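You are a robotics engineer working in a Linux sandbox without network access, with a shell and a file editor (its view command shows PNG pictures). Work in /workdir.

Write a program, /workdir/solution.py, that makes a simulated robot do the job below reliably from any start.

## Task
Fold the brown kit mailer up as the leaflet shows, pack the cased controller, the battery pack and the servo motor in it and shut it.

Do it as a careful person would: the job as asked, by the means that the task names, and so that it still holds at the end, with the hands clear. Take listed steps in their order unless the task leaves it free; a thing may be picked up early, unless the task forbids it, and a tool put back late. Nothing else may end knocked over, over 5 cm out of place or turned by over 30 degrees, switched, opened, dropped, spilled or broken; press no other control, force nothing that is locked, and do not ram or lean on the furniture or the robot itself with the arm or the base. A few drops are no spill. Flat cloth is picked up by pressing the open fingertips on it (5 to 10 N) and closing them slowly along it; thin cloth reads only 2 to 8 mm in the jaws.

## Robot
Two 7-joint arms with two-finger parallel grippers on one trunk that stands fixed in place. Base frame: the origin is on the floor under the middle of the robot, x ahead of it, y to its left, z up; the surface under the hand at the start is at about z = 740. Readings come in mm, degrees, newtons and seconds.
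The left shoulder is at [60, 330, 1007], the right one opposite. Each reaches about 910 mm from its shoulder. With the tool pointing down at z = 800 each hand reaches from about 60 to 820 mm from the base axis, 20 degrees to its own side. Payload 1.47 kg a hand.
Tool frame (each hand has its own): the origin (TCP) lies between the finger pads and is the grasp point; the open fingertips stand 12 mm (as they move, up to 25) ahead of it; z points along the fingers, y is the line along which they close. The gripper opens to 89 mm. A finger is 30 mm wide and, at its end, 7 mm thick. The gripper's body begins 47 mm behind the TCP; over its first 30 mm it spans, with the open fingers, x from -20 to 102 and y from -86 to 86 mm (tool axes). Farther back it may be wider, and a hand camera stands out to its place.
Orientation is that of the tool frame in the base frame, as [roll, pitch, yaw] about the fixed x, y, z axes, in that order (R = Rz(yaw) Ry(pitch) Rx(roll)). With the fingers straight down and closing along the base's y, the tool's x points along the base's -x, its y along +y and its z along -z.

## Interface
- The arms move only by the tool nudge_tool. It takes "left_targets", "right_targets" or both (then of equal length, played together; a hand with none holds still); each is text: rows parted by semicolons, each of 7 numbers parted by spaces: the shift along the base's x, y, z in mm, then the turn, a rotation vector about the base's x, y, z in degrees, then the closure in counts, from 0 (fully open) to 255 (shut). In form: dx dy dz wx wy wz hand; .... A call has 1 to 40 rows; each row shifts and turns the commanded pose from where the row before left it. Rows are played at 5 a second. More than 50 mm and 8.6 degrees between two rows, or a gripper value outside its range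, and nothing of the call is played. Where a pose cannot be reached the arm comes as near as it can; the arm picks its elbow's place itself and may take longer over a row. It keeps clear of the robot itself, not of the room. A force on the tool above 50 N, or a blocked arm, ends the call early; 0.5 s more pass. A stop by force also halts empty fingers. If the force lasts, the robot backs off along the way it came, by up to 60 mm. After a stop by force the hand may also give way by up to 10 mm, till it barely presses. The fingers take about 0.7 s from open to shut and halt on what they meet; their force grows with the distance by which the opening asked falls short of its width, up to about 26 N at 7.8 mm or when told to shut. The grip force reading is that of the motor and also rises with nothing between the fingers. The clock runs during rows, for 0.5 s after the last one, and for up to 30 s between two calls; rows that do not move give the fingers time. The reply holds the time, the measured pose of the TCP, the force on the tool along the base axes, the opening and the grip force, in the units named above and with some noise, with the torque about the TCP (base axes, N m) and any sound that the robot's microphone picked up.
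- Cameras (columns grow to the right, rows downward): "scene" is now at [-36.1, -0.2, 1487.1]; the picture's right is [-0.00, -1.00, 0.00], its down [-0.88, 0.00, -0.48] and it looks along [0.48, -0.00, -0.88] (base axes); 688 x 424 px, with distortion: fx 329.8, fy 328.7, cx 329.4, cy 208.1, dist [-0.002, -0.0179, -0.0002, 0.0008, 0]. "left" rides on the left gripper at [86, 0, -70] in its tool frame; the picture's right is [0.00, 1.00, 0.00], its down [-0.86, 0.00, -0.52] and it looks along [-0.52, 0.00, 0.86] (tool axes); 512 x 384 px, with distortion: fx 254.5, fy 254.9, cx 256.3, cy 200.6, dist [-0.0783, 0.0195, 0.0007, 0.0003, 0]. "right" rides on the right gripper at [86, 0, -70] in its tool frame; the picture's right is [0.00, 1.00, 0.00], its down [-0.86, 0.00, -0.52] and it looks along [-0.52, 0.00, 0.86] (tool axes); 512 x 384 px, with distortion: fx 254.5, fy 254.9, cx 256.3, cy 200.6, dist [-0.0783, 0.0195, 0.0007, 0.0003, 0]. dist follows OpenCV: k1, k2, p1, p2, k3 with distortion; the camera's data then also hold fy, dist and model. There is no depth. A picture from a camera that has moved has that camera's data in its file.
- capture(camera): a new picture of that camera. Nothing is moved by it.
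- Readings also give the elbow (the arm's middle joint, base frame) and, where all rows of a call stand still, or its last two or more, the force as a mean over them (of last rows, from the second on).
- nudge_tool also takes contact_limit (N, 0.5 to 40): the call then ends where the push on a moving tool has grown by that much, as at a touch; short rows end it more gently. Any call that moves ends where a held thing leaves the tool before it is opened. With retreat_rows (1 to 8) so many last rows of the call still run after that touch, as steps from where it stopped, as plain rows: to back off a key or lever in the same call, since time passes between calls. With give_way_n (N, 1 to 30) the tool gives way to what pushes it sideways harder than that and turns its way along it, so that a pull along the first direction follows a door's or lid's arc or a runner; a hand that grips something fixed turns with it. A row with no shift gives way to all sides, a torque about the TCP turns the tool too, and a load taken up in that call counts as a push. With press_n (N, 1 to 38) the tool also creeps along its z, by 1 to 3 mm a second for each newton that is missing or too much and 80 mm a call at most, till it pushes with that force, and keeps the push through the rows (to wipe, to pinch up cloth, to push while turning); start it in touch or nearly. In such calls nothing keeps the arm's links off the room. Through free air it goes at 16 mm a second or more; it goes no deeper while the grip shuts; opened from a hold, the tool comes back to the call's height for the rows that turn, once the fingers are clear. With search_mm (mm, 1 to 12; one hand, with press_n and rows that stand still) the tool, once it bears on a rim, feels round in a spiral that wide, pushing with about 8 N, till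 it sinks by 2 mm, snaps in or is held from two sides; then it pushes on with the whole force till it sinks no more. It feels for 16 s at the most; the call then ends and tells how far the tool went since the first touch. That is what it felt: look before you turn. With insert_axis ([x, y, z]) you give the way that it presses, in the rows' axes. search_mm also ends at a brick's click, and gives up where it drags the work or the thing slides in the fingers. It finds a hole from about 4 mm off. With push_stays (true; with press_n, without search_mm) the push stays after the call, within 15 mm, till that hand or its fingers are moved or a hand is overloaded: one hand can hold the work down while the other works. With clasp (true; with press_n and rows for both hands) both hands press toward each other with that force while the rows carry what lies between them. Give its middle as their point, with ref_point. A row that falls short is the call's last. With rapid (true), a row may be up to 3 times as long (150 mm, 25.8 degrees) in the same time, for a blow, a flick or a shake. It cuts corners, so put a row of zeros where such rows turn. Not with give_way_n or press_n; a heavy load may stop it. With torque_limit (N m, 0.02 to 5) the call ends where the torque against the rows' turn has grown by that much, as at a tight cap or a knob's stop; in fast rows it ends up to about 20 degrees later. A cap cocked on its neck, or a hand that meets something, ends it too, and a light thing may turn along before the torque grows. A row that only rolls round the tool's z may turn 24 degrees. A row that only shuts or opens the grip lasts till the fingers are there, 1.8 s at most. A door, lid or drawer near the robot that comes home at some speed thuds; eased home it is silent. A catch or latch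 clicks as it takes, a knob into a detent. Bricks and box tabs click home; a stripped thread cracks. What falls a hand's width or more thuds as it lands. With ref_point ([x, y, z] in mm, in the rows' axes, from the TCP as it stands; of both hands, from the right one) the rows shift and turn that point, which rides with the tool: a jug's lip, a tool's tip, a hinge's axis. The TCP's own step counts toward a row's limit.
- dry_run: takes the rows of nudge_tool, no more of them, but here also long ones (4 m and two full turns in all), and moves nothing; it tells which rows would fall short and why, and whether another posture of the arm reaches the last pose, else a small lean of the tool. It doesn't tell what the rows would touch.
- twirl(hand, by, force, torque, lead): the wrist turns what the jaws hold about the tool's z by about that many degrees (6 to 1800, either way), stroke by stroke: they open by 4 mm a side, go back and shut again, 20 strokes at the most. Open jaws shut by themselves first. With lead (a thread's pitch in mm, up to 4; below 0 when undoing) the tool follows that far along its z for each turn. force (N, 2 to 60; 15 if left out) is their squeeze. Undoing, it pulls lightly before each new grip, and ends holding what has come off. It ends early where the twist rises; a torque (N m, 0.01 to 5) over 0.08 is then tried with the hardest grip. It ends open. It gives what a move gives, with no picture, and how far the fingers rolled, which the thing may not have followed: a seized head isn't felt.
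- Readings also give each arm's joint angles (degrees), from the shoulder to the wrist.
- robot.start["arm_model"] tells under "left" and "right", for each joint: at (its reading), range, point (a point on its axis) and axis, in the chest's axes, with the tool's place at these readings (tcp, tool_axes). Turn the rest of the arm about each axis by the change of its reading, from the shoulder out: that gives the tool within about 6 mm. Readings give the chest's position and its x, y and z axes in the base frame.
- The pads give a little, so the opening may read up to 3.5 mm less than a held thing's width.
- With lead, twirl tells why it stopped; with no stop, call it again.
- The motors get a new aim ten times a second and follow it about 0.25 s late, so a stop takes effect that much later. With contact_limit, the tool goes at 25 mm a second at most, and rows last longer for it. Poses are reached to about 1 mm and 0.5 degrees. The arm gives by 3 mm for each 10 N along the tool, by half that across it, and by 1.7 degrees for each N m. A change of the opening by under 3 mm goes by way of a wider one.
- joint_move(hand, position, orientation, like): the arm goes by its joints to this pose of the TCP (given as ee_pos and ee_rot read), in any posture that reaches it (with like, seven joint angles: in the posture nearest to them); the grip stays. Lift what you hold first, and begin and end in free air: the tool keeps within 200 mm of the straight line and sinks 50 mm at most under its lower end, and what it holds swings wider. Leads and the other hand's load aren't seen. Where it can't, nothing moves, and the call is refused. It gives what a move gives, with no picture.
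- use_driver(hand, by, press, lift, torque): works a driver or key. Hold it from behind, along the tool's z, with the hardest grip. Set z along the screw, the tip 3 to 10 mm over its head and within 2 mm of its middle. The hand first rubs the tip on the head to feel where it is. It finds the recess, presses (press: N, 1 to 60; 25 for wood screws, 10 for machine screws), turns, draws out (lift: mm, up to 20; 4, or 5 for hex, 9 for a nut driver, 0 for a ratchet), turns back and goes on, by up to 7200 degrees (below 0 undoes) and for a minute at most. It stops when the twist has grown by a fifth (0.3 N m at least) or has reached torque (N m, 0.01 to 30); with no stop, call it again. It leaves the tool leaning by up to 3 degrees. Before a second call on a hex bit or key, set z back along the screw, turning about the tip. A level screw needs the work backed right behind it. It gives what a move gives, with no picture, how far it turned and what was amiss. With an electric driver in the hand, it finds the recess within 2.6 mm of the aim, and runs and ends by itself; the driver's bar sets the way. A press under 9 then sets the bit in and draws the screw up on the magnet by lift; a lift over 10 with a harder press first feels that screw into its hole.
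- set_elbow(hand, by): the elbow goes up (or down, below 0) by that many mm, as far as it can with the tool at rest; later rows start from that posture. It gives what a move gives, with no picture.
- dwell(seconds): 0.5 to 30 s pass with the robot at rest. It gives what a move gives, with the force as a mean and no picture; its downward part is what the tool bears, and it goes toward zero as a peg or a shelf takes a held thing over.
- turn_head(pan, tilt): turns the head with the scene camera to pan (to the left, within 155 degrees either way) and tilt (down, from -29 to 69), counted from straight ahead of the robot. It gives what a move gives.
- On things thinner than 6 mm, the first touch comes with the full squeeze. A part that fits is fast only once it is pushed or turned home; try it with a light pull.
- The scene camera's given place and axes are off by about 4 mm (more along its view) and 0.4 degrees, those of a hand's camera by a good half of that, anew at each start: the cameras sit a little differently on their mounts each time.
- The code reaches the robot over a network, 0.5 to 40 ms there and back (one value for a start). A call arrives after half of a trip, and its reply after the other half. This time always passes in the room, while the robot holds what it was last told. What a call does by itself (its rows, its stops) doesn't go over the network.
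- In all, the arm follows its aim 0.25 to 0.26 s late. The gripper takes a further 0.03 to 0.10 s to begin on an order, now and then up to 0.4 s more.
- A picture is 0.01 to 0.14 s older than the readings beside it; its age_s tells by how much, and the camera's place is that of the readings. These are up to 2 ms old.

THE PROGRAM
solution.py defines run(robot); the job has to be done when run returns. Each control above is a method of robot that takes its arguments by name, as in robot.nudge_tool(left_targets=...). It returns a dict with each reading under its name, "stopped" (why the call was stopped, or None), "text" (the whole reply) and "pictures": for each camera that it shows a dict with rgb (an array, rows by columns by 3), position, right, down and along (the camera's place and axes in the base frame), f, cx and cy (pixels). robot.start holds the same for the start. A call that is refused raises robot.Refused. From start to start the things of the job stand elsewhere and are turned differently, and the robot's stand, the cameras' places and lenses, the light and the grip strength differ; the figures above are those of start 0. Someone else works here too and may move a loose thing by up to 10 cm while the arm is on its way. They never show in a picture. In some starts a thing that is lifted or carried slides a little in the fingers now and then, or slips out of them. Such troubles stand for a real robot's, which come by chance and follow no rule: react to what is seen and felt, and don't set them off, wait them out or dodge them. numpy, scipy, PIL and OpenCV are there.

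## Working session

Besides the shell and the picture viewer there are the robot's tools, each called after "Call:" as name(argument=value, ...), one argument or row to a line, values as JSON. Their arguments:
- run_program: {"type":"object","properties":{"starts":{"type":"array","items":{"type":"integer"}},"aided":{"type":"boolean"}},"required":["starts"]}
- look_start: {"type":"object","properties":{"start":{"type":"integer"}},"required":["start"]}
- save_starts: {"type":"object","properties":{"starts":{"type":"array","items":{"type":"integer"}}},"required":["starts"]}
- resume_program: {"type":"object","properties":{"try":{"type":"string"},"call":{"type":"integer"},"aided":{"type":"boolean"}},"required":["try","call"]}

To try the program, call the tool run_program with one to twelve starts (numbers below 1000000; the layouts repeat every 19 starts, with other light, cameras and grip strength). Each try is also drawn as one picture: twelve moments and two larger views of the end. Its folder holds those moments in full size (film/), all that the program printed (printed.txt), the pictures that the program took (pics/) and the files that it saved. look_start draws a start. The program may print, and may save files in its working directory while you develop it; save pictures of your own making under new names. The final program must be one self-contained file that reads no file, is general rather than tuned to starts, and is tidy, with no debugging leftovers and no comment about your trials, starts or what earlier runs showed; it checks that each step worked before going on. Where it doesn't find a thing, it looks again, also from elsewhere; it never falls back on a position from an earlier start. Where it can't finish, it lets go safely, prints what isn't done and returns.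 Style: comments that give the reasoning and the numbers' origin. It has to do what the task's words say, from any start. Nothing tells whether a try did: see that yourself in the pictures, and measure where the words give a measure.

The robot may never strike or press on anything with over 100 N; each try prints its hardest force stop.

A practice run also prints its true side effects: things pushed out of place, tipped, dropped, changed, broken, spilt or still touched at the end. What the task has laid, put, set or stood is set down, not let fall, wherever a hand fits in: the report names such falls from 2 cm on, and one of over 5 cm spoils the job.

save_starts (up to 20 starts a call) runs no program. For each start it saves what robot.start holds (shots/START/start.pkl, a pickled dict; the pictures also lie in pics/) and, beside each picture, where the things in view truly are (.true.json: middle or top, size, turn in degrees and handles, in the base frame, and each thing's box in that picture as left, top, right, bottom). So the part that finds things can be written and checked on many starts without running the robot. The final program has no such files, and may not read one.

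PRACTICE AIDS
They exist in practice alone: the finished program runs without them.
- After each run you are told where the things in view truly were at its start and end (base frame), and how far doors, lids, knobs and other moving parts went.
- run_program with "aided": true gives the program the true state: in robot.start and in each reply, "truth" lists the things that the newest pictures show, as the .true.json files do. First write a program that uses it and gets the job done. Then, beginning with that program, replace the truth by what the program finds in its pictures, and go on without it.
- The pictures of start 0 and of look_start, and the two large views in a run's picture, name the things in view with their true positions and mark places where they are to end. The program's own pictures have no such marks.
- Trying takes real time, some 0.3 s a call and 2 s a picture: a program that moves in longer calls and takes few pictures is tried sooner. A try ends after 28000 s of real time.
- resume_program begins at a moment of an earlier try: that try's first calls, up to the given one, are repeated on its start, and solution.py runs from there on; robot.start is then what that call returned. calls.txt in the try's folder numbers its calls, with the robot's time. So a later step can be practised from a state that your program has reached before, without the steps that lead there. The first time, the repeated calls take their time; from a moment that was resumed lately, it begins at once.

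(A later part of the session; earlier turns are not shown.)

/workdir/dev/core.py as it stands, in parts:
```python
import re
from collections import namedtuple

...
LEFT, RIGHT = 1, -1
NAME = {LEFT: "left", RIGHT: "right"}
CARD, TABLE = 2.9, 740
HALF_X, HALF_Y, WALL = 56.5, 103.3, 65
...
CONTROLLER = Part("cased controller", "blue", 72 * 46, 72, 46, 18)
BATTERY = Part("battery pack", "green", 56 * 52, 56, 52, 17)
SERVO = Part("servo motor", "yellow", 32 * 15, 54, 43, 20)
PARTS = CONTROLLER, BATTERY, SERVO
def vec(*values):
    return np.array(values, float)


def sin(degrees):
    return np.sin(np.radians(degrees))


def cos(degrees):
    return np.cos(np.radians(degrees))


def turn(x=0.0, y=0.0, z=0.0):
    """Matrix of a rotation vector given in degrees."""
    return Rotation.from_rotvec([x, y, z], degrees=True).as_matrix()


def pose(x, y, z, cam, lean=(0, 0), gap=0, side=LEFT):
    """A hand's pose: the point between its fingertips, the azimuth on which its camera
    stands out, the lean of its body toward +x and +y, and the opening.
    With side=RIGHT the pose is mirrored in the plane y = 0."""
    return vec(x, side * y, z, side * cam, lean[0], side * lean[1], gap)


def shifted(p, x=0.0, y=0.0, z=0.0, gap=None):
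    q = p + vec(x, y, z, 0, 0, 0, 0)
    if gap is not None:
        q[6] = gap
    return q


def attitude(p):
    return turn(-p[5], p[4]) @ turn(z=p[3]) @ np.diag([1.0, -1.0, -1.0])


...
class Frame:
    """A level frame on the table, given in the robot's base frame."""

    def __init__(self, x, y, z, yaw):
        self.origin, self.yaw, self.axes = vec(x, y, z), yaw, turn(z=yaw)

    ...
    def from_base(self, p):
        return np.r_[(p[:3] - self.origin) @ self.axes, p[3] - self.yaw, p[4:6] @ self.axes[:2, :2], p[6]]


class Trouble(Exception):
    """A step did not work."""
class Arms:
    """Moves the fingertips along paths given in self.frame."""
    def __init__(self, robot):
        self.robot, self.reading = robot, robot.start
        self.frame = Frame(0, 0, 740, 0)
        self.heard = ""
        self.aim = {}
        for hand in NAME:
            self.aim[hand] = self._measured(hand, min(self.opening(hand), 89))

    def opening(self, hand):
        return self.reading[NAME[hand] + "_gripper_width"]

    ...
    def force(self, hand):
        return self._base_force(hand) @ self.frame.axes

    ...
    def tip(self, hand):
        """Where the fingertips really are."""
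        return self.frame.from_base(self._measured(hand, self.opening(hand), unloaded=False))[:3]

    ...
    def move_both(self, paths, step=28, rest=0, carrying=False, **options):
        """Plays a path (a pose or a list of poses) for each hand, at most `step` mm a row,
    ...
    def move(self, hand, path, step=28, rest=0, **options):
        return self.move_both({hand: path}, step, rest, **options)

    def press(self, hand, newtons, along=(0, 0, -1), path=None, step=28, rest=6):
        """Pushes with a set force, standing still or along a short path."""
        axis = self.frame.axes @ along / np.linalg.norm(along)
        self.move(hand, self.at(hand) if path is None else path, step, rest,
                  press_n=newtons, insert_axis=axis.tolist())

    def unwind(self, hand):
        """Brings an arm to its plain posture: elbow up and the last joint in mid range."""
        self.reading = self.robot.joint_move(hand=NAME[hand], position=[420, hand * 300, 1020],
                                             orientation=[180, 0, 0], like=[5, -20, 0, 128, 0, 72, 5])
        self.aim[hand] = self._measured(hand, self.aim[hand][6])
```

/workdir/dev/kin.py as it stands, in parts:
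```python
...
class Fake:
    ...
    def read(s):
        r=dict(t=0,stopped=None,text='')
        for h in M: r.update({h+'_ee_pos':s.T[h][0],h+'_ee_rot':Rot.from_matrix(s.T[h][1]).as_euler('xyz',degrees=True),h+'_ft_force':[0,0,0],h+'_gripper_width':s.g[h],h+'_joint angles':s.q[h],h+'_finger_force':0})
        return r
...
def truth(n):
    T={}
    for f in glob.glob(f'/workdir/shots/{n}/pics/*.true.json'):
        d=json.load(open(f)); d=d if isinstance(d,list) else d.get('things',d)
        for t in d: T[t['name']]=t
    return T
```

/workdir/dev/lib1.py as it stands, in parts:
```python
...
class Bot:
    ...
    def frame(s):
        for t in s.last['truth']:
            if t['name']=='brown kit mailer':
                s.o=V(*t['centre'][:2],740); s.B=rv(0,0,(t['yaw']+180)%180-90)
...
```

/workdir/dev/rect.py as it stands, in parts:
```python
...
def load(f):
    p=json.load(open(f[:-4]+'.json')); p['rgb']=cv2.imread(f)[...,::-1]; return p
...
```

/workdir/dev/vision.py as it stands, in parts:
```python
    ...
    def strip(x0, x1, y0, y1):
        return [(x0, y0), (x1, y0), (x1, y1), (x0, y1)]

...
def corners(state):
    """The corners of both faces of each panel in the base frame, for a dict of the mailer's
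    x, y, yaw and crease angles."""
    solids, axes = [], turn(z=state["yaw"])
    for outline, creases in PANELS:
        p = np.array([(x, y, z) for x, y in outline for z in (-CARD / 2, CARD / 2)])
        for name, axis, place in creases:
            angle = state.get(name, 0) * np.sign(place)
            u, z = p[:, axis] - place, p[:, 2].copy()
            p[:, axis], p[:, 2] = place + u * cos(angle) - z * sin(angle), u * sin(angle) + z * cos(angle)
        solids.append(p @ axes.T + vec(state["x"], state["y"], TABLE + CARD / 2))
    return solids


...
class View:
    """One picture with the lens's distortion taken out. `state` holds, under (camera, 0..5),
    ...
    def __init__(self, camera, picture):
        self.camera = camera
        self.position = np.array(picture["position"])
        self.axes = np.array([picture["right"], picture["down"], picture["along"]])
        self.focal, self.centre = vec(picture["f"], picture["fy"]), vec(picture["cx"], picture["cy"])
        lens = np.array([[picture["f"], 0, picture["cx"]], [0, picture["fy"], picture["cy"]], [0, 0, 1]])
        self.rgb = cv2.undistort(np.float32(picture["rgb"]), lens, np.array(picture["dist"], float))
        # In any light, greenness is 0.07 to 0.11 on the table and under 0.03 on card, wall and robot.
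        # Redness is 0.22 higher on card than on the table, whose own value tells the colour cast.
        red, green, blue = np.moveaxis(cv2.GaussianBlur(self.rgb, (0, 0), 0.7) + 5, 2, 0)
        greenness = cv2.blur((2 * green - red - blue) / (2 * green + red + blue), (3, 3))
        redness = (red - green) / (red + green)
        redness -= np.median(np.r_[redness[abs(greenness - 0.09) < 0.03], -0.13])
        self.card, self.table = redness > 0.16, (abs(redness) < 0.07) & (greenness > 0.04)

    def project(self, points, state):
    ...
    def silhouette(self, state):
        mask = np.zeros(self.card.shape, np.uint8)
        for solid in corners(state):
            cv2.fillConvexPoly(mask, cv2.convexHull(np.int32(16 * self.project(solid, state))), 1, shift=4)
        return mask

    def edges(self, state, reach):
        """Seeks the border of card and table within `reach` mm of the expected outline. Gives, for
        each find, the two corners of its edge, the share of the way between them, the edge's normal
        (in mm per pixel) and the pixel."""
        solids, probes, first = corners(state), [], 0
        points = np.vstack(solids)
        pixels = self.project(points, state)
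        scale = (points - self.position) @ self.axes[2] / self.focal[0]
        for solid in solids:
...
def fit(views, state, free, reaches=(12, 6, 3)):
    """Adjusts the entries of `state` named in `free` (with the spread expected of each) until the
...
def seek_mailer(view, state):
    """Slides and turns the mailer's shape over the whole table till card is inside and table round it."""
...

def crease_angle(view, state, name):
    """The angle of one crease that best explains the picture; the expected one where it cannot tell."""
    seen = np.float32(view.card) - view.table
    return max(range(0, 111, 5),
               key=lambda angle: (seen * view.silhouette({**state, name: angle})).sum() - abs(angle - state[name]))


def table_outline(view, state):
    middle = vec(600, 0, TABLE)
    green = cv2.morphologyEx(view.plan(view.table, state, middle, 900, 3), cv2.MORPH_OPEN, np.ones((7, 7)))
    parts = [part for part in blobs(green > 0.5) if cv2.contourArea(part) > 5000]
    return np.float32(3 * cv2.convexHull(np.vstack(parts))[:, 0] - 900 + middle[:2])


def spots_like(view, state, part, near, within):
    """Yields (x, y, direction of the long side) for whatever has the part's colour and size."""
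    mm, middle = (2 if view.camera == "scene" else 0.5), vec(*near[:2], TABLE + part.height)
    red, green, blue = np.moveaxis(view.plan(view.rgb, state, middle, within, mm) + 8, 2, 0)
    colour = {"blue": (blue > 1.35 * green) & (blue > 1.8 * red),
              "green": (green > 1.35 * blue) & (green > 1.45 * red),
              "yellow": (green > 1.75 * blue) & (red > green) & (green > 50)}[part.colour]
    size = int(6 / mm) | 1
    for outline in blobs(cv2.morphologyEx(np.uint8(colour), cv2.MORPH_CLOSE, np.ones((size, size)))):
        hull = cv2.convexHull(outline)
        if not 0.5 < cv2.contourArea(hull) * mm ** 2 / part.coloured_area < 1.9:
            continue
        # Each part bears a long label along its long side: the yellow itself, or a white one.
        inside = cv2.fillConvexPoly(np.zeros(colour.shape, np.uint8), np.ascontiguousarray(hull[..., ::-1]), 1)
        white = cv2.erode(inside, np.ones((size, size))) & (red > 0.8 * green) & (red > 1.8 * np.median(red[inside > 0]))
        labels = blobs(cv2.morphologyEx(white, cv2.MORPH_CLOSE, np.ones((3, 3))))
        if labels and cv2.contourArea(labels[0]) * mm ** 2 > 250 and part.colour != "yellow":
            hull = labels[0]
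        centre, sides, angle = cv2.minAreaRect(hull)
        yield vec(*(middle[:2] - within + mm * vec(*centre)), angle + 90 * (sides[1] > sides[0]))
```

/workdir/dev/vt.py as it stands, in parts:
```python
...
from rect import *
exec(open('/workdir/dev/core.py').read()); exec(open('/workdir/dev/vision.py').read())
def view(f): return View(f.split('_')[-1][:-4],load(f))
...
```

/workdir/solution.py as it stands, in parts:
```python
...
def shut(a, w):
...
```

```bash
cd /workdir; python3 - <<'E'
s=open('dev/core.py').read()
s=s.replace('''    def __init__(self, x, y, z, yaw):
        self.origin, self.yaw, self.axes = vec(x, y, z), yaw, turn(z=yaw)''','''    def __init__(self, x=0.0, y=0.0, yaw=0.0):
        self.origin, self.yaw, self.axes = vec(x, y, TABLE), yaw, turn(z=yaw)''')
s=s.replace("self.frame = Frame(0, 0, 740, 0)","self.frame = Frame()")
s=s.replace('''    def press(self, hand, newtons,''','''    def wait(self, hand, seconds):
        self.move(hand, self.at(hand), rest=round(5 * seconds) - 1)

    def press(self, hand, newtons,''')
s=s.replace("along / np.linalg.norm(along)","along / norm(along)")
open('dev/core.py','w').write(s)

s=open('dev/vision.py').read()
s=s.replace('''    x, y, yaw and crease angles."""''','''    x, y, yaw, crease angles and "rock", by which the whole tips about the back crease."""''')
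s=s.replace("for name, axis, place in creases:\n","for name, axis, place in creases + [(\"rock\", 0, HALF_X)]:\n")
s=s.replace('''        self.card, self.table = redness > 0.16, (abs(redness) < 0.07) & (greenness > 0.04)
''','''        self.table = (abs(redness) < 0.07) & (greenness > 0.04)
        # The floor has the card's colour, so only what is seen against the table counts.
        top = cv2.morphologyEx(np.uint8(self.table), cv2.MORPH_OPEN, np.ones((5, 5)))
        if top.any():
            cv2.fillConvexPoly(top, cv2.convexHull(cv2.findNonZero(top)), 1)
        self.card = (redness > 0.16) & (top > 0)
''')
s=s.replace('''    def edges(self, state, reach):''','''    def misfit(self, state):
        """The share of the expected shape in which bare table shows."""
        inside = cv2.erode(self.silhouette(state), np.ones((3, 3)))
        return (inside & self.table).sum() / (inside.sum() + 1)

    def edges(self, state, reach):''')
old=s[s.index("def crease_angle"):s.index("def table_outline")]
s=s.replace(old,'''def crease_angle(views, state, name):
    """The angle of one crease that best explains the pictures; the expected one where they cannot tell."""
    seen = np.concatenate([(np.float32(view.card) - view.table).ravel() for view in views])

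    def score(angle):
        shape = np.concatenate([view.silhouette({**state, name: angle}).ravel() for view in views])
        return seen @ shape - abs(angle - state.get(name, 0))
    return max(range(0, 111, 5), key=score)


''')
s=s.replace('''(2 if view.camera == "scene" else 0.5), vec''','''within / 300, vec''')
open('dev/vision.py','w').write(s)
E
cat > dev/job.py <<'E'


# ---------------------------------------------------------------- keeping track of things

# What a fit may adjust, with the spread expected of each (mm or degrees).
PLACE = {"x": 10, "y": 10, "yaw": 3}
MOUNTS = {(camera, i): spread if i < 3 else spread / 10
          for camera, spread in (("scene", 3), ("left", 1.8), ("right", 1.8)) for i in range(6)}
CREASES = dict.fromkeys(["front", "back", "lid", "flap"] + [
    f"{side} {panel}" for side in NAME.values() for panel in ("front ear", "back ear", "wing")], 6)


class Job(Arms):
    """The robot with what it has seen. self.frame is the mailer's unless a part is being handled."""

    def __init__(self, robot):
        super().__init__(robot)
        self.state = {"x": 450, "y": 0, "yaw": 0}
        self.views, self.table, self.loaded = {}, None, None

    def note(self, changes):
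        self.state = {**self.state, **changes}
        self.frame = Frame(self.state["x"], self.state["y"], self.state["yaw"])

    def angle(self, crease):
        return self.state.get(crease, 0)

    def look(self, camera):
        self.views[camera] = View(camera, self.robot.capture(camera=camera)["pictures"][camera])
        return self.views[camera]

    def overview(self):
        """A picture of the whole table, with the hands out of the way."""
        self.frame = Frame()
        for hand in NAME:
            self.unwind(hand)
        self.move_both({hand: pose(300, 450, 260, 0, side=hand) for hand in NAME}, step=45, rest=1)
        return self.look("scene")

    def hover(self, cam):
        """Pictures from both hands, held over the mailer's two sides. They turn only half as far
        as the mailer is turned, which keeps both of them in reach."""
        self.frame = Frame(self.state["x"], self.state["y"], self.state["yaw"] / 2)
        self.move_both({hand: pose(20, 195, 195, cam, gap=89, side=hand) for hand in NAME}, step=45, rest=2)
        return [self.look(name) for name in NAME.values()]

    def survey(self):
        """Finds the table and the flat blank. Five pictures of that known shape also tell how each
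        camera sits on its mount, which brings the error from 10 mm down to 1 mm."""
        scene = self.overview()
        self.note(fit([scene], seek_mailer(scene, self.state), PLACE)[0])
        if scene.misfit(self.state) > 0.04:
            self.robot.turn_head(pan=np.degrees(np.arctan2(self.state["y"], self.state["x"])), tilt=58)
            raise Trouble("the flat mailer is not to be seen")
        views = [scene] + self.hover(-90) + self.hover(90)
        state = fit(views, self.state, {**PLACE, **MOUNTS}, (16, 8, 4, 3))[0]
        if max(view.misfit(state) for view in views) > 0.04:
            raise Trouble("the pictures of the flat mailer do not agree")
        self.note(state)
        self.views["scene"], self.table = scene, table_outline(scene, state)

    def locate(self, views=None, creases=()):
        """Finds the mailer anew, first near where it was, then all over the table. The angles of
        `creases` are sought over their whole range."""
        views = views or [self.look("scene")]
        for everywhere in (False, True):
            state = fit(views, seek_mailer(views[0], self.state) if everywhere else self.state, PLACE, (16, 8))[0]
            for crease in creases:
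                state[crease] = crease_angle(views, state, crease)
            state, matched = fit(views, state, {**PLACE, **CREASES, "rock": 1})
            if matched > 150 and views[0].misfit(state) < 0.03:
                return self.note(state)
        raise Trouble("the mailer does not look as it should")

    def inspect(self, creases=()):
        """Looks at the mailer with all three cameras. The hands must be clear of it."""
        self.move_both({hand: shifted(self.at(hand), z=max(200 - self.at(hand)[2], 0)) for hand in NAME}, step=45)
        for hand in NAME:
            self.unwind(hand)
        from_above = self.hover(90)
        self.locate([self.look("scene")] + from_above, creases)

    def confirm(self, angles, slack=20):
        """Checks that creases rest no more than `slack` degrees short of the given angles."""
        self.note(angles)
        self.inspect(angles)
        for crease, angle in angles.items():
            if self.angle(crease) < angle - slack:
                raise Trouble(f"the {crease} crease has sprung back to {self.angle(crease):.0f} degrees")

    def edge(self):
        """The x of the table's near edge."""
        return self.table[:, 0].min()

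    def inside_table(self, spot):
        return cv2.pointPolygonTest(self.table, (spot[0], spot[1]), True)

    def find(self, part):
        """Where a part lies on the table: from the last picture, else with the hands out of the way
        and then with the head turned."""
        def pictures():
            yield self.views["scene"]
            yield self.overview()
            for pan in (30, -30):
                self.robot.turn_head(pan=pan, tilt=58)
                view = self.look("scene")
                self.robot.turn_head(pan=0, tilt=58)
                yield view

        for view in pictures():
            for spot in spots_like(view, self.state, part, (500, 0), 690):
                if self.inside_table(spot) > 0:
                    return spot
        raise Trouble(f"the {part.name} is not to be seen")
E
cat > dev/fold.py <<'E'


# ---------------------------------------------------------------- ways to hold card

def let_go(job, hand):
    """Opens a little and backs out along the fingers, though never toward the leaflet."""
    p = job.at(hand)
    p = shifted(p, z=2, gap=np.clip(job.opening(hand) + 6, 24, 89))
    job.move(hand, [p, p, p, shifted(p, 0, 90 * sin(p[5]), 90 * cos(p[5]))], step=18)


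def hold_down(job, hand, p, newtons):
    """Presses flat card on the table with both fingertips; p is the pose at z = 0."""
    axes = attitude(p)
    touch = CARD + 15 * abs(axes[2, 0]) + (p[6] / 2 + 7) * abs(axes[2, 1])  # a fingertip is 30 by 7 mm
    job.move(hand, [shifted(p, z=90), shifted(p, z=touch + 12), shifted(p, z=touch + 2)], rest=1)
    job.press(hand, newtons, axes[:, 2] + vec(0, 0, -1), rest=8)


def check_pinch(job, hand, what):
    if not 1.2 < job.opening(hand) < 6:
        raise Trouble(f"the fingers have missed the {what}")


def bring(job, hand, x, y, grip_y=70, lean=12, height=27):
    """Pinches the raised front wall and slides the mailer to (x, y), square to the robot."""
    grip = pose(-HALF_X - 1, grip_y, height, 90, (0, lean), 0, hand)
    job.move(hand, [shifted(grip, y=hand * 60, z=140, gap=30), shifted(grip, z=80, gap=30), shifted(grip, gap=30)])
    job.move(hand, grip, rest=2)
    check_pinch(job, hand, "front wall")
    job.note({"x": x, "y": y, "yaw": 0, "front": 90, "rock": 0})
    job.move(hand, grip, step=12)


def hold_for_work(job, hand, grip_y=70):
    """Holds the mailer 440 mm ahead, where a hand can lean in from either side without stretching its
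    wrist straight, but on the table and 250 mm from the leaflet, which stands 500 mm behind the edge."""
    bring(job, hand, np.clip(440, job.edge() + 66, job.edge() + 250), 0, grip_y)


def lift_edge(job, hand, inward, radius, start, end, newtons):
    """Lifts an edge by friction: follows its arc from `start` to `end` degrees, 4 mm a row, while
    pushing it toward the crease. Higher up, the push slants down with the panel."""
    angles = start + np.r_[np.zeros(5), 0.2, 0.4, 0.8, 1.5,
                           np.linspace(2.5, end - start, int((end - start) * radius / 230))]
    for first, *others in (angles[:17], angles[16:]):
        path = [shifted(job.at(hand), inward * radius * (cos(first) - cos(t)), 0, radius * (sin(t) - sin(first)))
                for t in others]
        job.press(hand, newtons, vec(inward, 0, -0.8 * sin(first)), path, rest=2)
        if inward * (job.at(hand) - path[-1])[0] > 15:
            raise Trouble("the card's edge has slipped off the finger")


# ---------------------------------------------------------------- folding
# A crease keeps little more than half the angle that it was bent to, and most when it is held there
# for some seconds. So whatever is to stand upright is first bent to 140 degrees or more and held.
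# Paths are those of the fingertips in the mailer's frame and follow from the panels' sizes.

def leading_hand(job):
    """The hand to whose side the lid points: the arms do not cross if that one works behind."""
    return LEFT if job.state["yaw"] > 0 else RIGHT


def fold_front_wall(job):
    """The front crease is too stiff to lift its short wall by friction. So one hand holds the back
    wall, and the other lifts front wall and base as one long lever, then buckles the crease between."""
    holder = leading_hand(job)
    hand, lever = -holder, 121 + HALF_X

    def blade(x, z):
        return pose(x - 7, 26, z, -90, (-8, 0), side=hand)

    def on_wall(t, r):
        return blade(-HALF_X - r * cos(t) - 1.5 * sin(t), 1.5 + r * sin(t) - 1.5 * cos(t))

    # The rubber pad of an open finger is the only thing that grips the edge of card lying flat.
    catch = pose(-94, 26, 0, -90, (-3, 0), 60, hand)
    job.move_both({holder: pose(80, 120, 220, 0, (22, 0), 70, holder), hand: shifted(catch, 0, hand * 134, 220)})
    hold_down(job, holder, pose(82, 20 * hand, 0, 0, (22, 0), 70), 24)
    job.locate()
    if norm(job.tip(holder)[:2] - vec(82, 20 * hand)) > 12:
        raise Trouble("the mailer has been moved")
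    if job.angle("back") < 4:
        job.move(hand, [shifted(catch, z=z) for z in (60, 15, 5)], rest=1)
        job.press(hand, 2)
        job.press(hand, 2, path=shifted(job.at(hand), 6), step=1, rest=2)
        lift_edge(job, hand, 1, lever, 0, 30, 10)
        job.wait(hand, 3.2)
        job.move(hand, [shifted(job.at(hand), -25, 0, -30), shifted(job.at(hand), -55, 0, -35)], step=12)
    # The edge now stays 6 degrees up, and the shut fingers get a deep hold on it.
    job.move(hand, [blade(-135, 45), blade(-125, 7)], step=12)
    job.press(hand, 8, (1, 0, 0))
    if job.force(hand)[0] > -3:
        raise Trouble("the front edge has not stayed up")
    lift_edge(job, hand, 1, lever, 6, 38, 8)
    job.wait(hand, 2.2)
    job.move(hand, [blade(-74, 96), blade(-62, 96), blade(-43, 88), blade(-45, 70), blade(-43, 55),
                    on_wall(120, 53), on_wall(135, 51), on_wall(142, 49)], step=4)
    job.press(hand, 14, vec(0.45, 0, -0.9), rest=39)
    job.move(hand, [on_wall(t, 50) for t in range(135, 74, -15)] + [blade(-88, 55), blade(-88, 120)], step=8)
    let_go(job, holder)
    job.note({"back": 6, "rock": -6})
    job.confirm({"front": 85})


def near_place(job):
    """Where the mailer's lid, lying flat, is both within reach and short of the leaflet. If the
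    table's edge keeps it far off, it goes toward the hand that is to lift it."""
    x = np.clip(345, job.edge() + 66, job.edge() + 180)
    return x, leading_hand(job) * (0.9 * (x - 345) - 20)


def raise_lid(job, hand):
    """Lifts lid and back wall by the rear edge of a wing, 170 mm from the crease, and tips them just
    past upright. They come to rest at 45 degrees, where a finger gets behind them."""
    job.move(hand, pose(150, 230, 200, 90, side=hand))
    bring(job, -hand, *near_place(job), grip_y=-20, lean=0, height=32)
    job.press(-hand, 5, rest=14)
    job.move(hand, [pose(240, 109, 100, 90, side=hand), pose(240, 109, 6, 90, (5, 0), 0, hand)], rest=1)
    job.press(hand, 5, (-1, 0, 0), rest=10)
    lift_edge(job, hand, -1, 170, 9, 38, 5)
    p = job.at(hand)
    job.move(hand, [shifted(p, 170 * (cos(t) - cos(38)), 0, 170 * (sin(t) - sin(38)) - 0.25 * (t - 38))
                    for t in (50, 62, 74, 86, 98, 104)], step=10, rest=4)
    job.move(hand, [pose(170, 109, 135, 90, side=hand), pose(265, 109, 120, 90, (-5, 0), side=hand)], step=20)
    let_go(job, -hand)
    job.note({"back": 45})


def fold_back_wall(job):
    hand = leading_hand(job)

    def behind(t, r, y=-20, lower=0):
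        return pose(HALF_X + r * cos(t) + 8.5, y, 1.5 + r * sin(t) - lower, 90, side=hand)

    if job.angle("back") < 35:
        raise_lid(job, hand)
    else:
        job.move(hand, pose(265, 170, 150, 90, (-5, 0), side=hand))
    job.move_both({-hand: pose(0, 205, 110, 90, (0, 0), 80, -hand), hand: pose(265, 40, 120, 90, (-5, 0), side=hand)})
    hold_down(job, -hand, pose(0, 207, 0, 90, (0, 3), 80, -hand), 20)
    job.locate(creases=["back"])
    if job.angle("back") < 35:
        raise Trouble("the lid has fallen back")
    # The finger hooks the flap's end, and slides down to the wall itself once the lid is out of its way.
    job.move(hand, [behind(t, 232, y, 25) for t, y in ((50, 40), (60, 40), (75, 30), (90, 20))] + [behind(105, 205, 0)]
             + [behind(t, r) for t, r in ((120, 190), (130, 140), (136, 100), (140, 70), (142, 60))], step=12)
    job.wait(hand, 8)
    job.move(hand, [behind(130, 100), behind(122, 150)] + [behind(t, 215) for t in (115, 100, 85, 72)], step=14)
    job.move(hand, [shifted(job.at(hand), z=50), pose(60, 220, 250, 90, side=hand)])
    let_go(job, -hand)
    job.confirm({"back": 82}, slack=15)


def fold_ears(job, hand):
    """Sweeps both ears of one side in till they nearly lie on their walls."""
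    def rear_pad(x, y, z, lean):
        return pose(x - 18, y, z, 90, (0, lean), 36, hand)

    def blade(x, y, z=22):
        return pose(x, y, z, 90, (0, 12), 0, hand)

    # At the back the hand leans out, or its body would catch the wing above the ear.
    back = [rear_pad(78, 148, 20, 33), rear_pad(48, 146, 20, 33), rear_pad(22, 134, 20, 30),
            rear_pad(17, 112, 18, 18), rear_pad(17, 90, 16, 12), rear_pad(17, 66, 16, 12)]
    front = [blade(-84, 148), blade(-45, 146), blade(-24, 130), blade(-19, 108), blade(-19, 66)]
    hold_for_work(job, -hand)
    job.move(hand, [rear_pad(78, 185, 90, 33), rear_pad(78, 180, 22, 33)])
    job.move(hand, back, step=8, rest=15)
    job.move(hand, back[:1:-1] + [blade(-10, 180), blade(-84, 185)], step=12)
    job.move(hand, front, step=8, rest=12)
    job.move(hand, front[:1:-1] + [blade(-30, 160, 90), blade(-30, 200, 120)], step=12)
    let_go(job, -hand)
    job.confirm({NAME[hand] + " front ear": 83, NAME[hand] + " back ear": 83}, slack=30)


def hold_by_flap(job, hand):
    """Holds the lid upright by its flap. A sagging back wall would tilt its ears into the fold of the
    side wall. The lid is first pushed forward, so that it is sure to come between the open fingers."""
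    def at(x, y, z, gap, lean=0):
        return pose(x, y, z, 90, (lean, 8), gap, hand)

    job.move(hand, [at(175, 170, 205, 0), at(175, 55, 200, 0), at(120, 55, 205, 0)])
    job.move(hand, [at(60, 55, 212, 0), at(90, 55, 222, 0), at(90, 55, 245, 20)], step=12)
    job.move(hand, [at(70, 55, 245, 80)] * 4 + [at(70, 55, 208, 80), at(28, 55, 208, 66, -6)], step=15)
    job.move(hand, [at(40, 55, 208, 30, -6), at(49, 55, 208, 8, -6), at(50, 55, 208, 0, -6)], step=6, rest=3)
    check_pinch(job, hand, "flap")
    job.note({"back": 90})


def roll_side_wall(job, hand):
    """Raises a side wall, rolls its inner half over the ears and presses the tabs into their slots."""
    def under(t, cam, lean, deep=18, x=-22):
        half = 15 * abs(sin(cam)) + 7 * abs(cos(cam))
        return pose(x, HALF_Y + 134 * cos(t) - deep * sin(lean) + half * cos(lean),
                    1.5 + 134 * sin(t) - deep * cos(lean) - half * sin(lean), cam, (0, lean), 0, hand)

    def jaws(inner, outer, z, lean=0):
        return pose(-20, (inner + outer) / 2, z, -180, (-7, lean), outer - inner, hand)

    hold_for_work(job, hand, 60)
    hold_by_flap(job, -hand)
    let_go(job, hand)
    job.move(hand, pose(-70, 240, 110, 90, side=hand))
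    job.locate()
    # The holder tips the mailer by 7 degrees, which lifts the wall's edge enough to get under it.
    level = job.at(-hand)
    job.move_both({-hand: [level, level + pose(0, 26, 4.5, 0, (0, 7), 0, -hand)],
                   hand: [pose(-10, 270, 100, -90, (0, 15), 0, hand), shifted(under(16, -90, 40, 14, -10), y=20 * hand)]})
    job.move(hand, [under(16, -90, 40, 14, -10), under(25, -90, 40, 16, -10), under(35, -90, 40, 16, -10)], step=8)
    job.move_both({-hand: level, hand: under(45, -90, 35, 18, -10)}, step=8)
    job.move(hand, [under(60, -120, 22), under(75, -150, 10), under(90, -180, 0, 22)], step=8)
    # The inner finger carries the inner half over and down while the outer one backs the wall.
    job.move(hand, [jaws(100, 100, 110), jaws(86, 100, 104), jaws(74, 106, 95), jaws(66, 114, 85), jaws(62, 114, 72),
                    jaws(62, 114, 60), jaws(64, 106, 48), jaws(68, 106, 34), jaws(72, 108, 18, -4)], step=5)
    # Only a squeeze low down drives the tabs across the base; higher up they jam on it.
    job.heard = ""
    job.move(hand, [jaws(80, 108, 18, -4), jaws(88, 108, 19, -4), jaws(94, 107, 20, -3), jaws(100, 100, 20)],
             step=2, rest=5)
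    job.move(hand, [jaws(85, 115, 20)] * 4 + [jaws(85, 115, 85), jaws(100, 100, 82), jaws(100, 100, 73)], step=15, rest=2)
    job.press(hand, 12, rest=10)
    job.move(hand, [jaws(100, 100, 100), pose(-40, 240, 180, -170, side=hand)])
    let_go(job, -hand)
    side = NAME[hand]
    job.note({side + " outer": 90, side + " top": 84, side + " inner": 96, side + " front ear": 90, side + " back ear": 90})
    if "click" not in job.heard:
        raise Trouble("the tabs have not clicked home")
    job.inspect()


def fold_wing(job, hand):
    """From the side, pushes a wing forward, then squeezes it against the lid."""
    def jaws(front, rear, y):
        return pose((front + rear) / 2, y, 135, 90, (0, 80), rear - front, hand)

    hold_for_work(job, -hand, 60)
    job.move(hand, [jaws(84, 84, 190), jaws(84, 84, 126)])
    job.move(hand, [jaws(45, 45, 126), jaws(28, 50, 116), jaws(26, 76, 100), jaws(26, 76, 48), jaws(26, 76, 48),
                    jaws(37.5, 58, 48)], step=8, rest=15)
    job.move(hand, [jaws(26, 76, 48)] * 3 + [jaws(20, 70, 100), jaws(20, 70, 190)], step=10)
    let_go(job, -hand)
    job.confirm({NAME[hand] + " wing": 90}, slack=12)


def fold_flap(job, hand):
    """Takes the tuck flap loosely from the side and rolls it forward till the fingers near the wing."""
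    def on_flap(roll, gap, y=62):
        bend = roll - min(12, roll / 2)  # the flap lags by its play between the fingers
        return pose(HALF_X - 2 - 36 * sin(bend), y, 176 + 36 * cos(bend), 90 - roll, (0, 90), gap, hand)

    hold_for_work(job, -hand, 60)
    job.move(hand, [on_flap(0, 50, 190), on_flap(0, 50)], rest=1)
    job.move(hand, [on_flap(0, 8)] * 3 + [on_flap(t, 8) for t in (30, 60, 92)], rest=10)
    job.move(hand, [on_flap(70, 8), on_flap(50, 8)] + [on_flap(50, 24)] * 3 + [on_flap(50, 24, 190)])
    let_go(job, -hand)
    job.confirm({"flap": 42}, slack=15)


def shut_lid(job, hand):
    """Spans lid and flap like a tent between the fingers. That keeps the flap bent past square while
    the lid comes down, so it enters behind the front wall. The other hand backs the box."""
    def jaws(front, rear):
        (x, z), span = np.add(front, rear) / 2, np.subtract(rear, front)
        return pose(x, 0, z, 90, (-np.degrees(np.arctan2(span[1], span[0])), 0), norm(span), hand)

    def tent(lid, flap, r, lean, slack=0):
        """One pad lies r mm down the flap, the other `slack` mm off the lid."""
        front = vec(-109 * sin(lid) - r * sin(lid + flap) + 1.5 * cos(lid + flap),
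                    109 * cos(lid) + r * cos(lid + flap) + 1.5 * sin(lid + flap))
        gap = (1.5 - front @ vec(cos(lid), sin(lid))) / cos(lid - lean) + slack
        front += vec(HALF_X, WALL + 1.5)
        return jaws(front, front + gap * vec(cos(lean), sin(lean)))

    stop, first = pose(62, 0, 54, -90, (38, 42), 0, -hand), tent(1, 42, 33, 0, 28)
    job.move(hand, pose(-60, 200, 195, 90, side=hand))
    job.move(-hand, [pose(20, 260, 195, 0, side=-hand), shifted(stop, 40, -hand * 200, 60),
                     shifted(stop, 35, -hand * 120, 10), shifted(stop, 35), shifted(stop, 8)], rest=1)
    job.move(hand, [shifted(first, -100, hand * 30, 45), shifted(first, z=45), shifted(first, z=2)], rest=1)
    job.move(-hand, stop, step=4)
    job.move(hand, [tent(4, 60, 35, 0, 25), tent(8, 77, 37, 0, 22), tent(15, 90, 38, 0, 18), tent(25, 102, 38, 5, 10),
                    tent(35, 110, 38, 10, 5), tent(43, 114, 36, 15)], step=6, rest=2)
    # The flap's end clears the front wall by a few mm only, so what the arms have given is made up for.
    given = job.tip(-hand)[0] - 63 + job.at(hand)[0] - job.tip(hand)[0]
    job.move(hand, [shifted(tent(*shape), given) for shape in
                    ((47, 114, 36, 17), (57, 114, 35, 20), (65, 111, 32, 20), (73, 104, 24, 20))], step=4, rest=2)
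    job.move(hand, [jaws((-74, 76), (-22, 86)), jaws((-80, 70), (-28, 74)), jaws((-80, 68), (-28, 68)),
                    jaws((-80, 64), (-28, 64))], step=4, rest=20)
    job.move(hand, shifted(job.at(hand), z=40), step=4)
    job.move_both({-hand: [shifted(stop, 20), shifted(stop, 20, -hand * 150, 60)], hand: pose(-54, 150, 150, 90, side=hand)})
    job.note({"flap": 90})
    job.confirm({"lid": 90}, slack=6)
E
cat > dev/parts.py <<'E'


# ---------------------------------------------------------------- the parts

# Where each part goes (Y in the mailer): side by side, with a finger's thickness between them and
# all within 86 mm of the middle, since the lid's wings come down just outside that.
SLOT = {CONTROLLER: -54, BATTERY: 53, SERVO: -3}


def nearer_hand(spot):
    return LEFT if spot[1] > 0 else RIGHT


def from_shoulder(spot):
    """Distance and bearing of a spot from the shoulder on its side."""
    x, y = spot[0] - 60, spot[1] - 330 * nearer_hand(spot)
    return np.hypot(x, y), np.degrees(np.arctan2(y, x))


def pick_up(job, part, spot, cam, lean, across=False):
    """Grips a part by its long sides (with `across`, by either pair), the camera as near azimuth `cam`
    as that allows and the hand leaning toward it. job.frame is then the part's; gives the grip in it."""
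    hand, quarter = nearer_hand(spot), 90 if across else 180
    # Others work here too, so it is looked at again from above and once more between the open fingers.
    height = 70
    for _ in range(8):
        turns = round((cam - spot[2]) / quarter) * quarter
        width = part.length if turns % 180 else part.width
        job.frame = Frame(spot[0], spot[1], spot[2] + turns)
        grip = pose(0.4 * lean, 0, 6.5 + 15 * abs(sin(lean)) + 4 * (part is SERVO), 0, (lean, 0), min(width + 24, 89))
        job.move(hand, shifted(grip, z=max(height, 25)), rest=2)
        touched = height == 0 and job.move(hand, grip, step=5, contact_limit=4)
        seen = next(spots_like(job.look(NAME[hand]), job.state, part, spot, 180), None)
        same = seen is not None and norm(seen[:2] - spot[:2]) < 7 and abs(sin(seen[2] - spot[2])) < 0.15
        if same and height == 0 and not touched:
            job.move(hand, shifted(grip, gap=width - 12), rest=3)  # 8 mm short gives the full force
            if abs(job.opening(hand) - width) > 4:
                break
            job.loaded = hand
            return job.at(hand)
        if height == 0:
            job.move(hand, shifted(job.at(hand), z=70))
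        elif seen is None:
            break
        height = 0 if height and norm(seen[:2] - spot[:2]) < 25 else 70
        spot = spot if seen is None else seen
    raise Trouble(f"the fingers have missed the {part.name}")


def set_down(job, hand, p, release=12):
    """Lowers the load toward p till it touches, and opens by `release` mm."""
    job.move(hand, p, step=2, contact_limit=3, carrying=True)
    job.move(hand, shifted(job.at(hand), gap=min(job.opening(hand) + release, 89)), rest=3)
    job.loaded = None


def set_aside(job, part, swept=()):
    """Moves a part to the side if it lies where the hands work or the card (`swept`) will pass,
    or too far off for the upright grip that packing needs."""
    def room(spot):
        margins = [abs(spot[1]) - 330, job.inside_table(spot) - 45, 600 - from_shoulder(spot)[0]]
        margins += [-cv2.pointPolygonTest(shape, (spot[0], spot[1]), True) - 48 for shape in swept]
        return min(margins + [norm(spot[:2] - other[:2]) - 80 for other in others])

    spot = job.find(part)
    others = [other for kind in PARTS if kind is not part
              for other in spots_like(job.views["scene"], job.state, kind, (500, 0), 690)]
    if room(spot) > 0:
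        return spot
    hand, (distance, bearing) = nearer_hand(spot), from_shoulder(spot)
    places = [vec(x, hand * y) for x in range(340, 621, 20) for y in range(360, 581, 20)]
    place = min(places, key=lambda p: (-min(room(p), 30), norm(p - spot[:2])))
    # Upright, a hand reaches 700 mm from its shoulder; leaning back, farther.
    grip = pick_up(job, part, spot, bearing, -np.clip((distance - 620) / 6, 0, 28), across=distance > 620)
    job.move(hand, shifted(grip, z=28), step=14, carrying=True)
    job.frame = Frame(*place, job.frame.yaw)
    job.move(hand, [shifted(grip, z=28), shifted(grip, z=12)], rest=1, carrying=True)
    set_down(job, hand, shifted(grip, z=-3))
    job.move(hand, shifted(job.at(hand), z=100))
    return vec(*place, spot[2])


def clear_the_way(job):
    here = vec(job.state["x"], job.state["y"], job.state["yaw"])
    swept = [cv2.convexHull(np.float32(solid[:, :2])) for place in np.linspace(here, (*near_place(job), 0), 6)
             for solid in corners(dict(zip(PLACE, place)))]
    for part in PARTS:
        set_aside(job, part, swept)
        job.overview()
    job.inspect()


def in_mailer(job, part):
    """Whether the last inspection shows a part inside the walls."""
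    middle = job.state["x"], job.state["y"]
    spots = [Frame(*middle, job.state["yaw"]).from_base(pose(*spot[:2], 0, 0))
             for name in NAME.values() for spot in spots_like(job.views[name], job.state, part, middle, 150)]
    return any(abs(spot[0]) < HALF_X and abs(spot[1]) < HALF_Y for spot in spots)


def pack(job, part):
    if in_mailer(job, part):
        return
    spot = set_aside(job, part)
    hand = nearer_hand(spot)
    # In the mailer the camera points to the robot and the hand leans 10 degrees that way, clear of the
    # lid. Beside a wall it also leans inward, since its knuckles are wider than the fingers.
    grip = pick_up(job, part, spot, 25 * hand, 10)
    job.move(hand, shifted(grip, z=28), step=14, carrying=True)
    job.note({})
    lean = 0 if part is SERVO else -16 * np.sign(SLOT[part])
    down = pose(-6, hand * SLOT[part], CARD + grip[2] + part.width / 2 * abs(sin(lean)), -180,
                (-10, hand * lean), grip[6], hand)
    up = vec(0, sin(lean), cos(lean))
    # It is carried low, and turned where the camera swings clear of the wing.
    turning = [pose(-20, 280, grip[2] + 28, cam, (10 * cos(cam), 10 * sin(cam)), grip[6], hand)
               for cam in np.linspace(hand * job.at(hand)[3], -160, 6)]
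    job.move(hand, turning + [pose(-20, 190, 105, -170, (-10, 0), grip[6], hand), shifted(down, *(85 * up)),
                              shifted(down, *(25 * up))], rest=1, carrying=True)
    set_down(job, hand, shifted(down, *(-2 * up)), 6 if lean else 3.5)
    job.move(hand, shifted(job.at(hand), *(90 * up)), step=12)
    job.move(hand, pose(-30, 250, 130, -160, side=hand))
    job.inspect()
    if not in_mailer(job, part):
        raise Trouble(f"the {part.name} is not in the mailer")
E
cat > dev/main.py <<'E'


# ---------------------------------------------------------------- the job

STEPS = [("find the mailer", Job.survey), ("clear the work place", clear_the_way),
         ("fold up the front wall", fold_front_wall), ("fold up the back wall", fold_back_wall),
         *[(f"fold in the {NAME[hand]} ears", fold_ears, hand) for hand in (RIGHT, LEFT)],
         *[(f"lock the {NAME[hand]} side wall", roll_side_wall, hand) for hand in (RIGHT, LEFT)],
         *[(f"pack the {part.name}", pack, part) for part in PARTS],
         *[(f"fold the lid's {NAME[hand]} wing", fold_wing, hand) for hand in (LEFT, RIGHT)],
         ("fold the tuck flap", fold_flap, RIGHT), ("shut the lid", shut_lid, LEFT)]


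def free_hands(job):
    """Sets down what is held, lets go of the card and lifts both hands clear."""
    job.note({})
    for hand in NAME:
        with suppress(Trouble, job.robot.Refused):
            p = job.at(hand)
            if job.loaded == hand and job.opening(hand) > p[6] + 5:
                set_down(job, hand, shifted(p, z=8 - p[2]))
            let_go(job, hand)
    job.loaded = None


def attempt(job, step, *arguments):
    """Runs a step, which checks its own result, up to four times. Gives what went wrong, or None."""
    failure = None
    for _ in range(4):
        try:
            if failure and job.table is not None:
                job.inspect(CREASES)
            step(job, *arguments)
            return None
        except (Trouble, job.robot.Refused) as trouble:
            failure = str(trouble)
            free_hands(job)
    return failure


def run(robot):
    job = Job(robot)
    for number, (_, *step) in enumerate(STEPS):
        failure = attempt(job, *step)
        if failure:
            print(f"Stopped: {failure}. Not done: {', '.join(what for what, *_ in STEPS[number:])}.")
            return
    print("The mailer is folded, packed and shut.")
E
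sed -i 's/^from collections import namedtuple/from collections import namedtuple\nfrom contextlib import suppress/' dev/core.py
cat > dev/harness.py <<'E'


# ======== harness
import builtins, traceback, time
np.set_printoptions(precision=1,suppress=True,linewidth=200)
_LOG=open('log.txt','w'); _ST=open('states.txt','w')
def print(*a,**k): builtins.print(*a,**k,file=_LOG,flush=True)
SH={'front wall':'F','back wall':'B','lid':'lid','tuck flap':'tk','left front ear':'lfe','right front ear':'rfe','left back ear':'lbe','right back ear':'rbe','left outer wall':'lo','left wall top':'lt','left inner wall':'li','right outer wall':'ro','right wall top':'rt','right inner wall':'ri','left lid wing':'lw','right lid wing':'rw'}
MY={'front':'F','back':'B','lid':'lid','flap':'tk','left front ear':'lfe','right front ear':'rfe','left back ear':'lbe','right back ear':'rbe','left wing':'lw','right wing':'rw'}
_prev={}; _T={}; _J=open('joints.txt','w')
def angles(full=False):
    o=[]
    for k,v in SH.items():
        t=_T.get('brown kit mailer '+k)
        if t and (abs(t['now']-_prev.get(v,0))>1.2 or full and abs(t['now'])>1.2): o.append('%s=%.0f'%(v,t['now'])); _prev[v]=t['now']
    m=_T.get('brown kit mailer')
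    if m:
        s='box(%d %d %d y%.0f t%s)'%(*m['centre'],m['yaw']+90,m['tilt'])
        if s!=_prev.get('box') or full: o.append(s)
        _prev['box']=s
    return ' '.join(o)
def items():
    m=_T.get('brown kit mailer')
    return ' '.join('%s%s y%d t%d'%(p.colour[0],f3(Frame(*m['centre'][:2],m['yaw']+90).from_base(np.r_[_T[p.name]['centre'],0,0,0,0])[:3]),_T[p.name]['yaw'],_T[p.name]['tilt']) for p in PARTS if p.name in _T) if m else ''
def f3(v,n=0): return '('+' '.join('%.*f'%(n,x) for x in v)+')'
_mb=Arms.move_both
def _move_both(s,paths,*a,**k):
    s.robot.x=[]
    try: return _mb(s,paths,*a,**k)
    finally:
        fr=[f for f in traceback.extract_stack()[:-1] if f.name not in('move','press','move_both','wait')][-1]
        r=s.reading
        if fr.name not in('hover','inspect','overview') or s.robot.x: print('%d t%.0f %s'%(s.robot.n,r['t'],fr.name[:12]),*['%s%s F%s'%(NAME[h][0],f3(s.tip(h)),f3(s.force(h),1) if norm(s.force(h))>1.3 else '')+(' w%.1f'%s.opening(h) if abs(s.opening(h)-s.aim[h][6])>1 else '') for h in paths],angles(),*s.robot.x)
Arms.move_both=_move_both
class Counted:
    def __init__(s,r,n): s.r=r; s.n=n; s.start=r.start; s.Refused=r.Refused; s.x=[]
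    def __getattr__(s,k):
        def f(**kw):
            s.n+=1
            try: r=getattr(s.r,k)(**kw)
            except s.Refused as e: print('!! REFUSED',k,str(e)[:200]); raise
            _T.update({t['name']:t for t in r.get('truth',[])})
            if r.get('stopped'): s.x.append(r['stopped'][11:75])
            s.x+=[l[:160] for l in r['text'].split('\n') if any(w in l for w in('reach','sound','click','heard','thud'))]
            if k=='joint_move' and r.get('stopped'): print('!! joint_move',r['stopped'])
            if k=='capture': cv2.imwrite('s%d.png'%s.n,r['pictures'][kw['camera']]['rgb'][...,::-1]); __import__('json').dump({a:np.array(b).tolist() for a,b in r['pictures'][kw['camera']].items() if a!='rgb'}|{'camera':kw['camera']},open('s%d.json'%s.n,'w'))
            if 'left_joint angles' in r: builtins.print(s.n,*r['left_joint angles'],*r['right_joint angles'],file=_J,flush=True)
            return r
        return f
def _wrap(name):
    g=getattr(Job,name)
    def f(s,*a,**k):
        builtins.print(s.robot.n,name,{k:float(v) for k,v in s.state.items()},file=_ST,flush=True)
        g(s,*a,**k); st=s.state
        print('%d SEEN'%s.robot.n,*['%s=%.0f'%(v,st[k]) for k,v in MY.items() if abs(st.get(k,0))>2.5],'box(%.1f %.1f y%.1f t%.0f) mis%.3f'%(st['x'],st['y'],st['yaw'],-st.get('rock',0),s.views['scene'].misfit(st)),'| TRUE',angles(True))
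    setattr(Job,name,f)
_wrap('locate'); _wrap('survey')
Trouble.__init__=lambda s,*a:(print('!! TROUBLE',str(a[0])[:110]),Exception.__init__(s,*a))[1]
def _run(robot,n,first,last,saved):
    job=Job(Counted(robot,n))
    if saved:
        job.note(saved[0]); job.table=np.float32(saved[1])
        for c in('left','right','scene'): job.look(c)
    try:
        for i,(what,*step) in list(enumerate(STEPS))[first:last]:
            print('==',i,what,'call',job.robot.n)
            if i: builtins.print(job.robot.n,'STEP',i,({k:float(v) for k,v in job.state.items()},job.table.tolist()),file=_ST,flush=True)
            if attempt(job,*step): print('!! GAVE UP',what); break
            if 'pack' in what or 'shut' in what or 'clear' in what: print('ITEMS',items())
        else: print('== END',angles(True))
    except Exception: print('!!',traceback.format_exc()[-900:])
E
cat > dev/mk.py <<'E'
#!/usr/bin/env python3
# mk.py final | mk.py last_step | mk.py last_step try first_step   (prints the call to resume from)
import sys
src=''.join(open(f'/workdir/dev/{f}.py').read() for f in 'core vision job fold parts main'.split())
if sys.argv[1]!='final':
    n,first,saved=0,0,None
    if len(sys.argv)>2:
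        first=int(sys.argv[3]); l=[l for l in open(f'/workdir/runs/{sys.argv[2]}/states.txt') if l.split()[1:3]==['STEP',str(first)]][0].split(' ',3)
        n,saved=int(l[0]),l[3].strip(); print('resume call',n)
    src+=open('/workdir/dev/harness.py').read()+f'def run(robot): _run(robot,{n},{first},{sys.argv[1]},{saved})\n'
open('/workdir/solution.py','w').write(src); compile(src,'solution.py','exec')
E
chmod +x dev/mk.py; dev/mk.py 99; wc solution.py; python3 -m pyflakes solution.py 2>&1 | head
```

```text
 1055  6896 54285 solution.py
python3.13: No module named pyflakes
```

```bash
cd /workdir; cat > dev/fake.py <<'E'
import sys,traceback; sys.path.insert(0,'/workdir/dev')
from kin import *
for f in 'core vision job fold parts main'.split(): exec(compile(open(f'/workdir/dev/{f}.py').read(),f,'exec'))
_mb=Arms.move_both
def mb(s,*a,**k):
    fr=[f for f in traceback.extract_stack()[:-1] if f.filename in('fold','parts','job')]
    s.robot.tag='%s:%d'%(fr[-1].name,fr[-1].lineno) if fr else ''
    return _mb(s,*a,**k)
Arms.move_both=mb
Job.look=lambda s,c: s.views.setdefault(c,None)
Job.locate=lambda s,*a,**k: s.note({})
check_pinch=lambda *a:None
Arms.force=lambda s,h: vec(-8,0,0)
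Arms.opening=lambda s,h: s.reading[NAME[h]+'_gripper_width']+(12 if traceback.extract_stack()[-2].name=='pick_up' else 0)
def spots_like(v,st,p,near,within):
    if abs(P[p][:2]-near[:2]).max()<within: yield P[p]
_sd=set_down; _pu=pick_up
def pick_up(job,part,*a,**k):
    global cur; cur=part; return _pu(job,part,*a,**k)
def set_down(job,hand,*a):
    _sd(job,hand,*a); moved.append('%s%s>%s'%(cur.colour[0],P[cur][:2].astype(int),job.aim[hand][:2].astype(int))); P[cur]=vec(*job.aim[hand][:2],P[cur][2])
lo,hi=(int(x) for x in sys.argv[2:4]) if len(sys.argv)>2 else (1,99)
for n in eval(sys.argv[1]):
    T=truth(n); m=T['brown kit mailer']; P={p:vec(*T[p.name]['centre'][:2],T[p.name]['yaw']) for p in PARTS}; moved=[]
    f=Fake(n); job=Job(f); st=dict(x=m['centre'][0],y=m['centre'][1],yaw=m['yaw']+90)
    p=json.load(open(f'/workdir/shots/{n}/pics/000_scene.json')); p['rgb']=cv2.imread(f'/workdir/shots/{n}/pics/000_scene.png')[...,::-1]
    job.table=table_outline(View('scene',p),st); job.overview(); job.note(st); job.hover(-90); job.hover(90); job.note({})
    for what,step,*args in STEPS[lo:hi]: step(job,*args)
    L=f.log; c=min(L,key=lambda x:x[2]); e=max(L,key=lambda x:x[1]); j=max(L,key=lambda x:max(abs(x[5][6]),abs(x[6][6]))); w=min(L,key=lambda x:min(x[5][5],x[6][5]))
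    print(n,'clear %.0f %s-%s %s'%(c[2],c[3],c[4],c[0]),'| J7 %.0f %s'%(max(abs(j[5][6]),abs(j[6][6])),j[0]),'| J6 %.0f %s'%(min(w[5][5],w[6][5]),w[0]),'| IK %.3f %s'%(e[1],e[0]) if e[1]>2e-3 else '',*moved[:-3])
E
(python3 dev/fake.py "range(10)" > /tmp/a.txt 2>&1 &  python3 dev/fake.py "range(10,19)" > /tmp/b.txt 2>&1; wait); cat /tmp/a.txt /tmp/b.txt
```

```text
Traceback (most recent call last):
  File "/workdir/dev/fake.py", line 28, in <module>
    for what,step,*args in STEPS[lo:hi]: step(job,*args)
                                         ~~~~^^^^^^^^^^^
  File "fold", line 227, in roll_side_wall
Trouble: the tabs have not clicked home
Traceback (most recent call last):
  File "/workdir/dev/fake.py", line 28, in <module>
    for what,step,*args in STEPS[lo:hi]: step(job,*args)
                                         ~~~~^^^^^^^^^^^
  File "fold", line 227, in roll_side_wall
Trouble: the tabs have not clicked home
```

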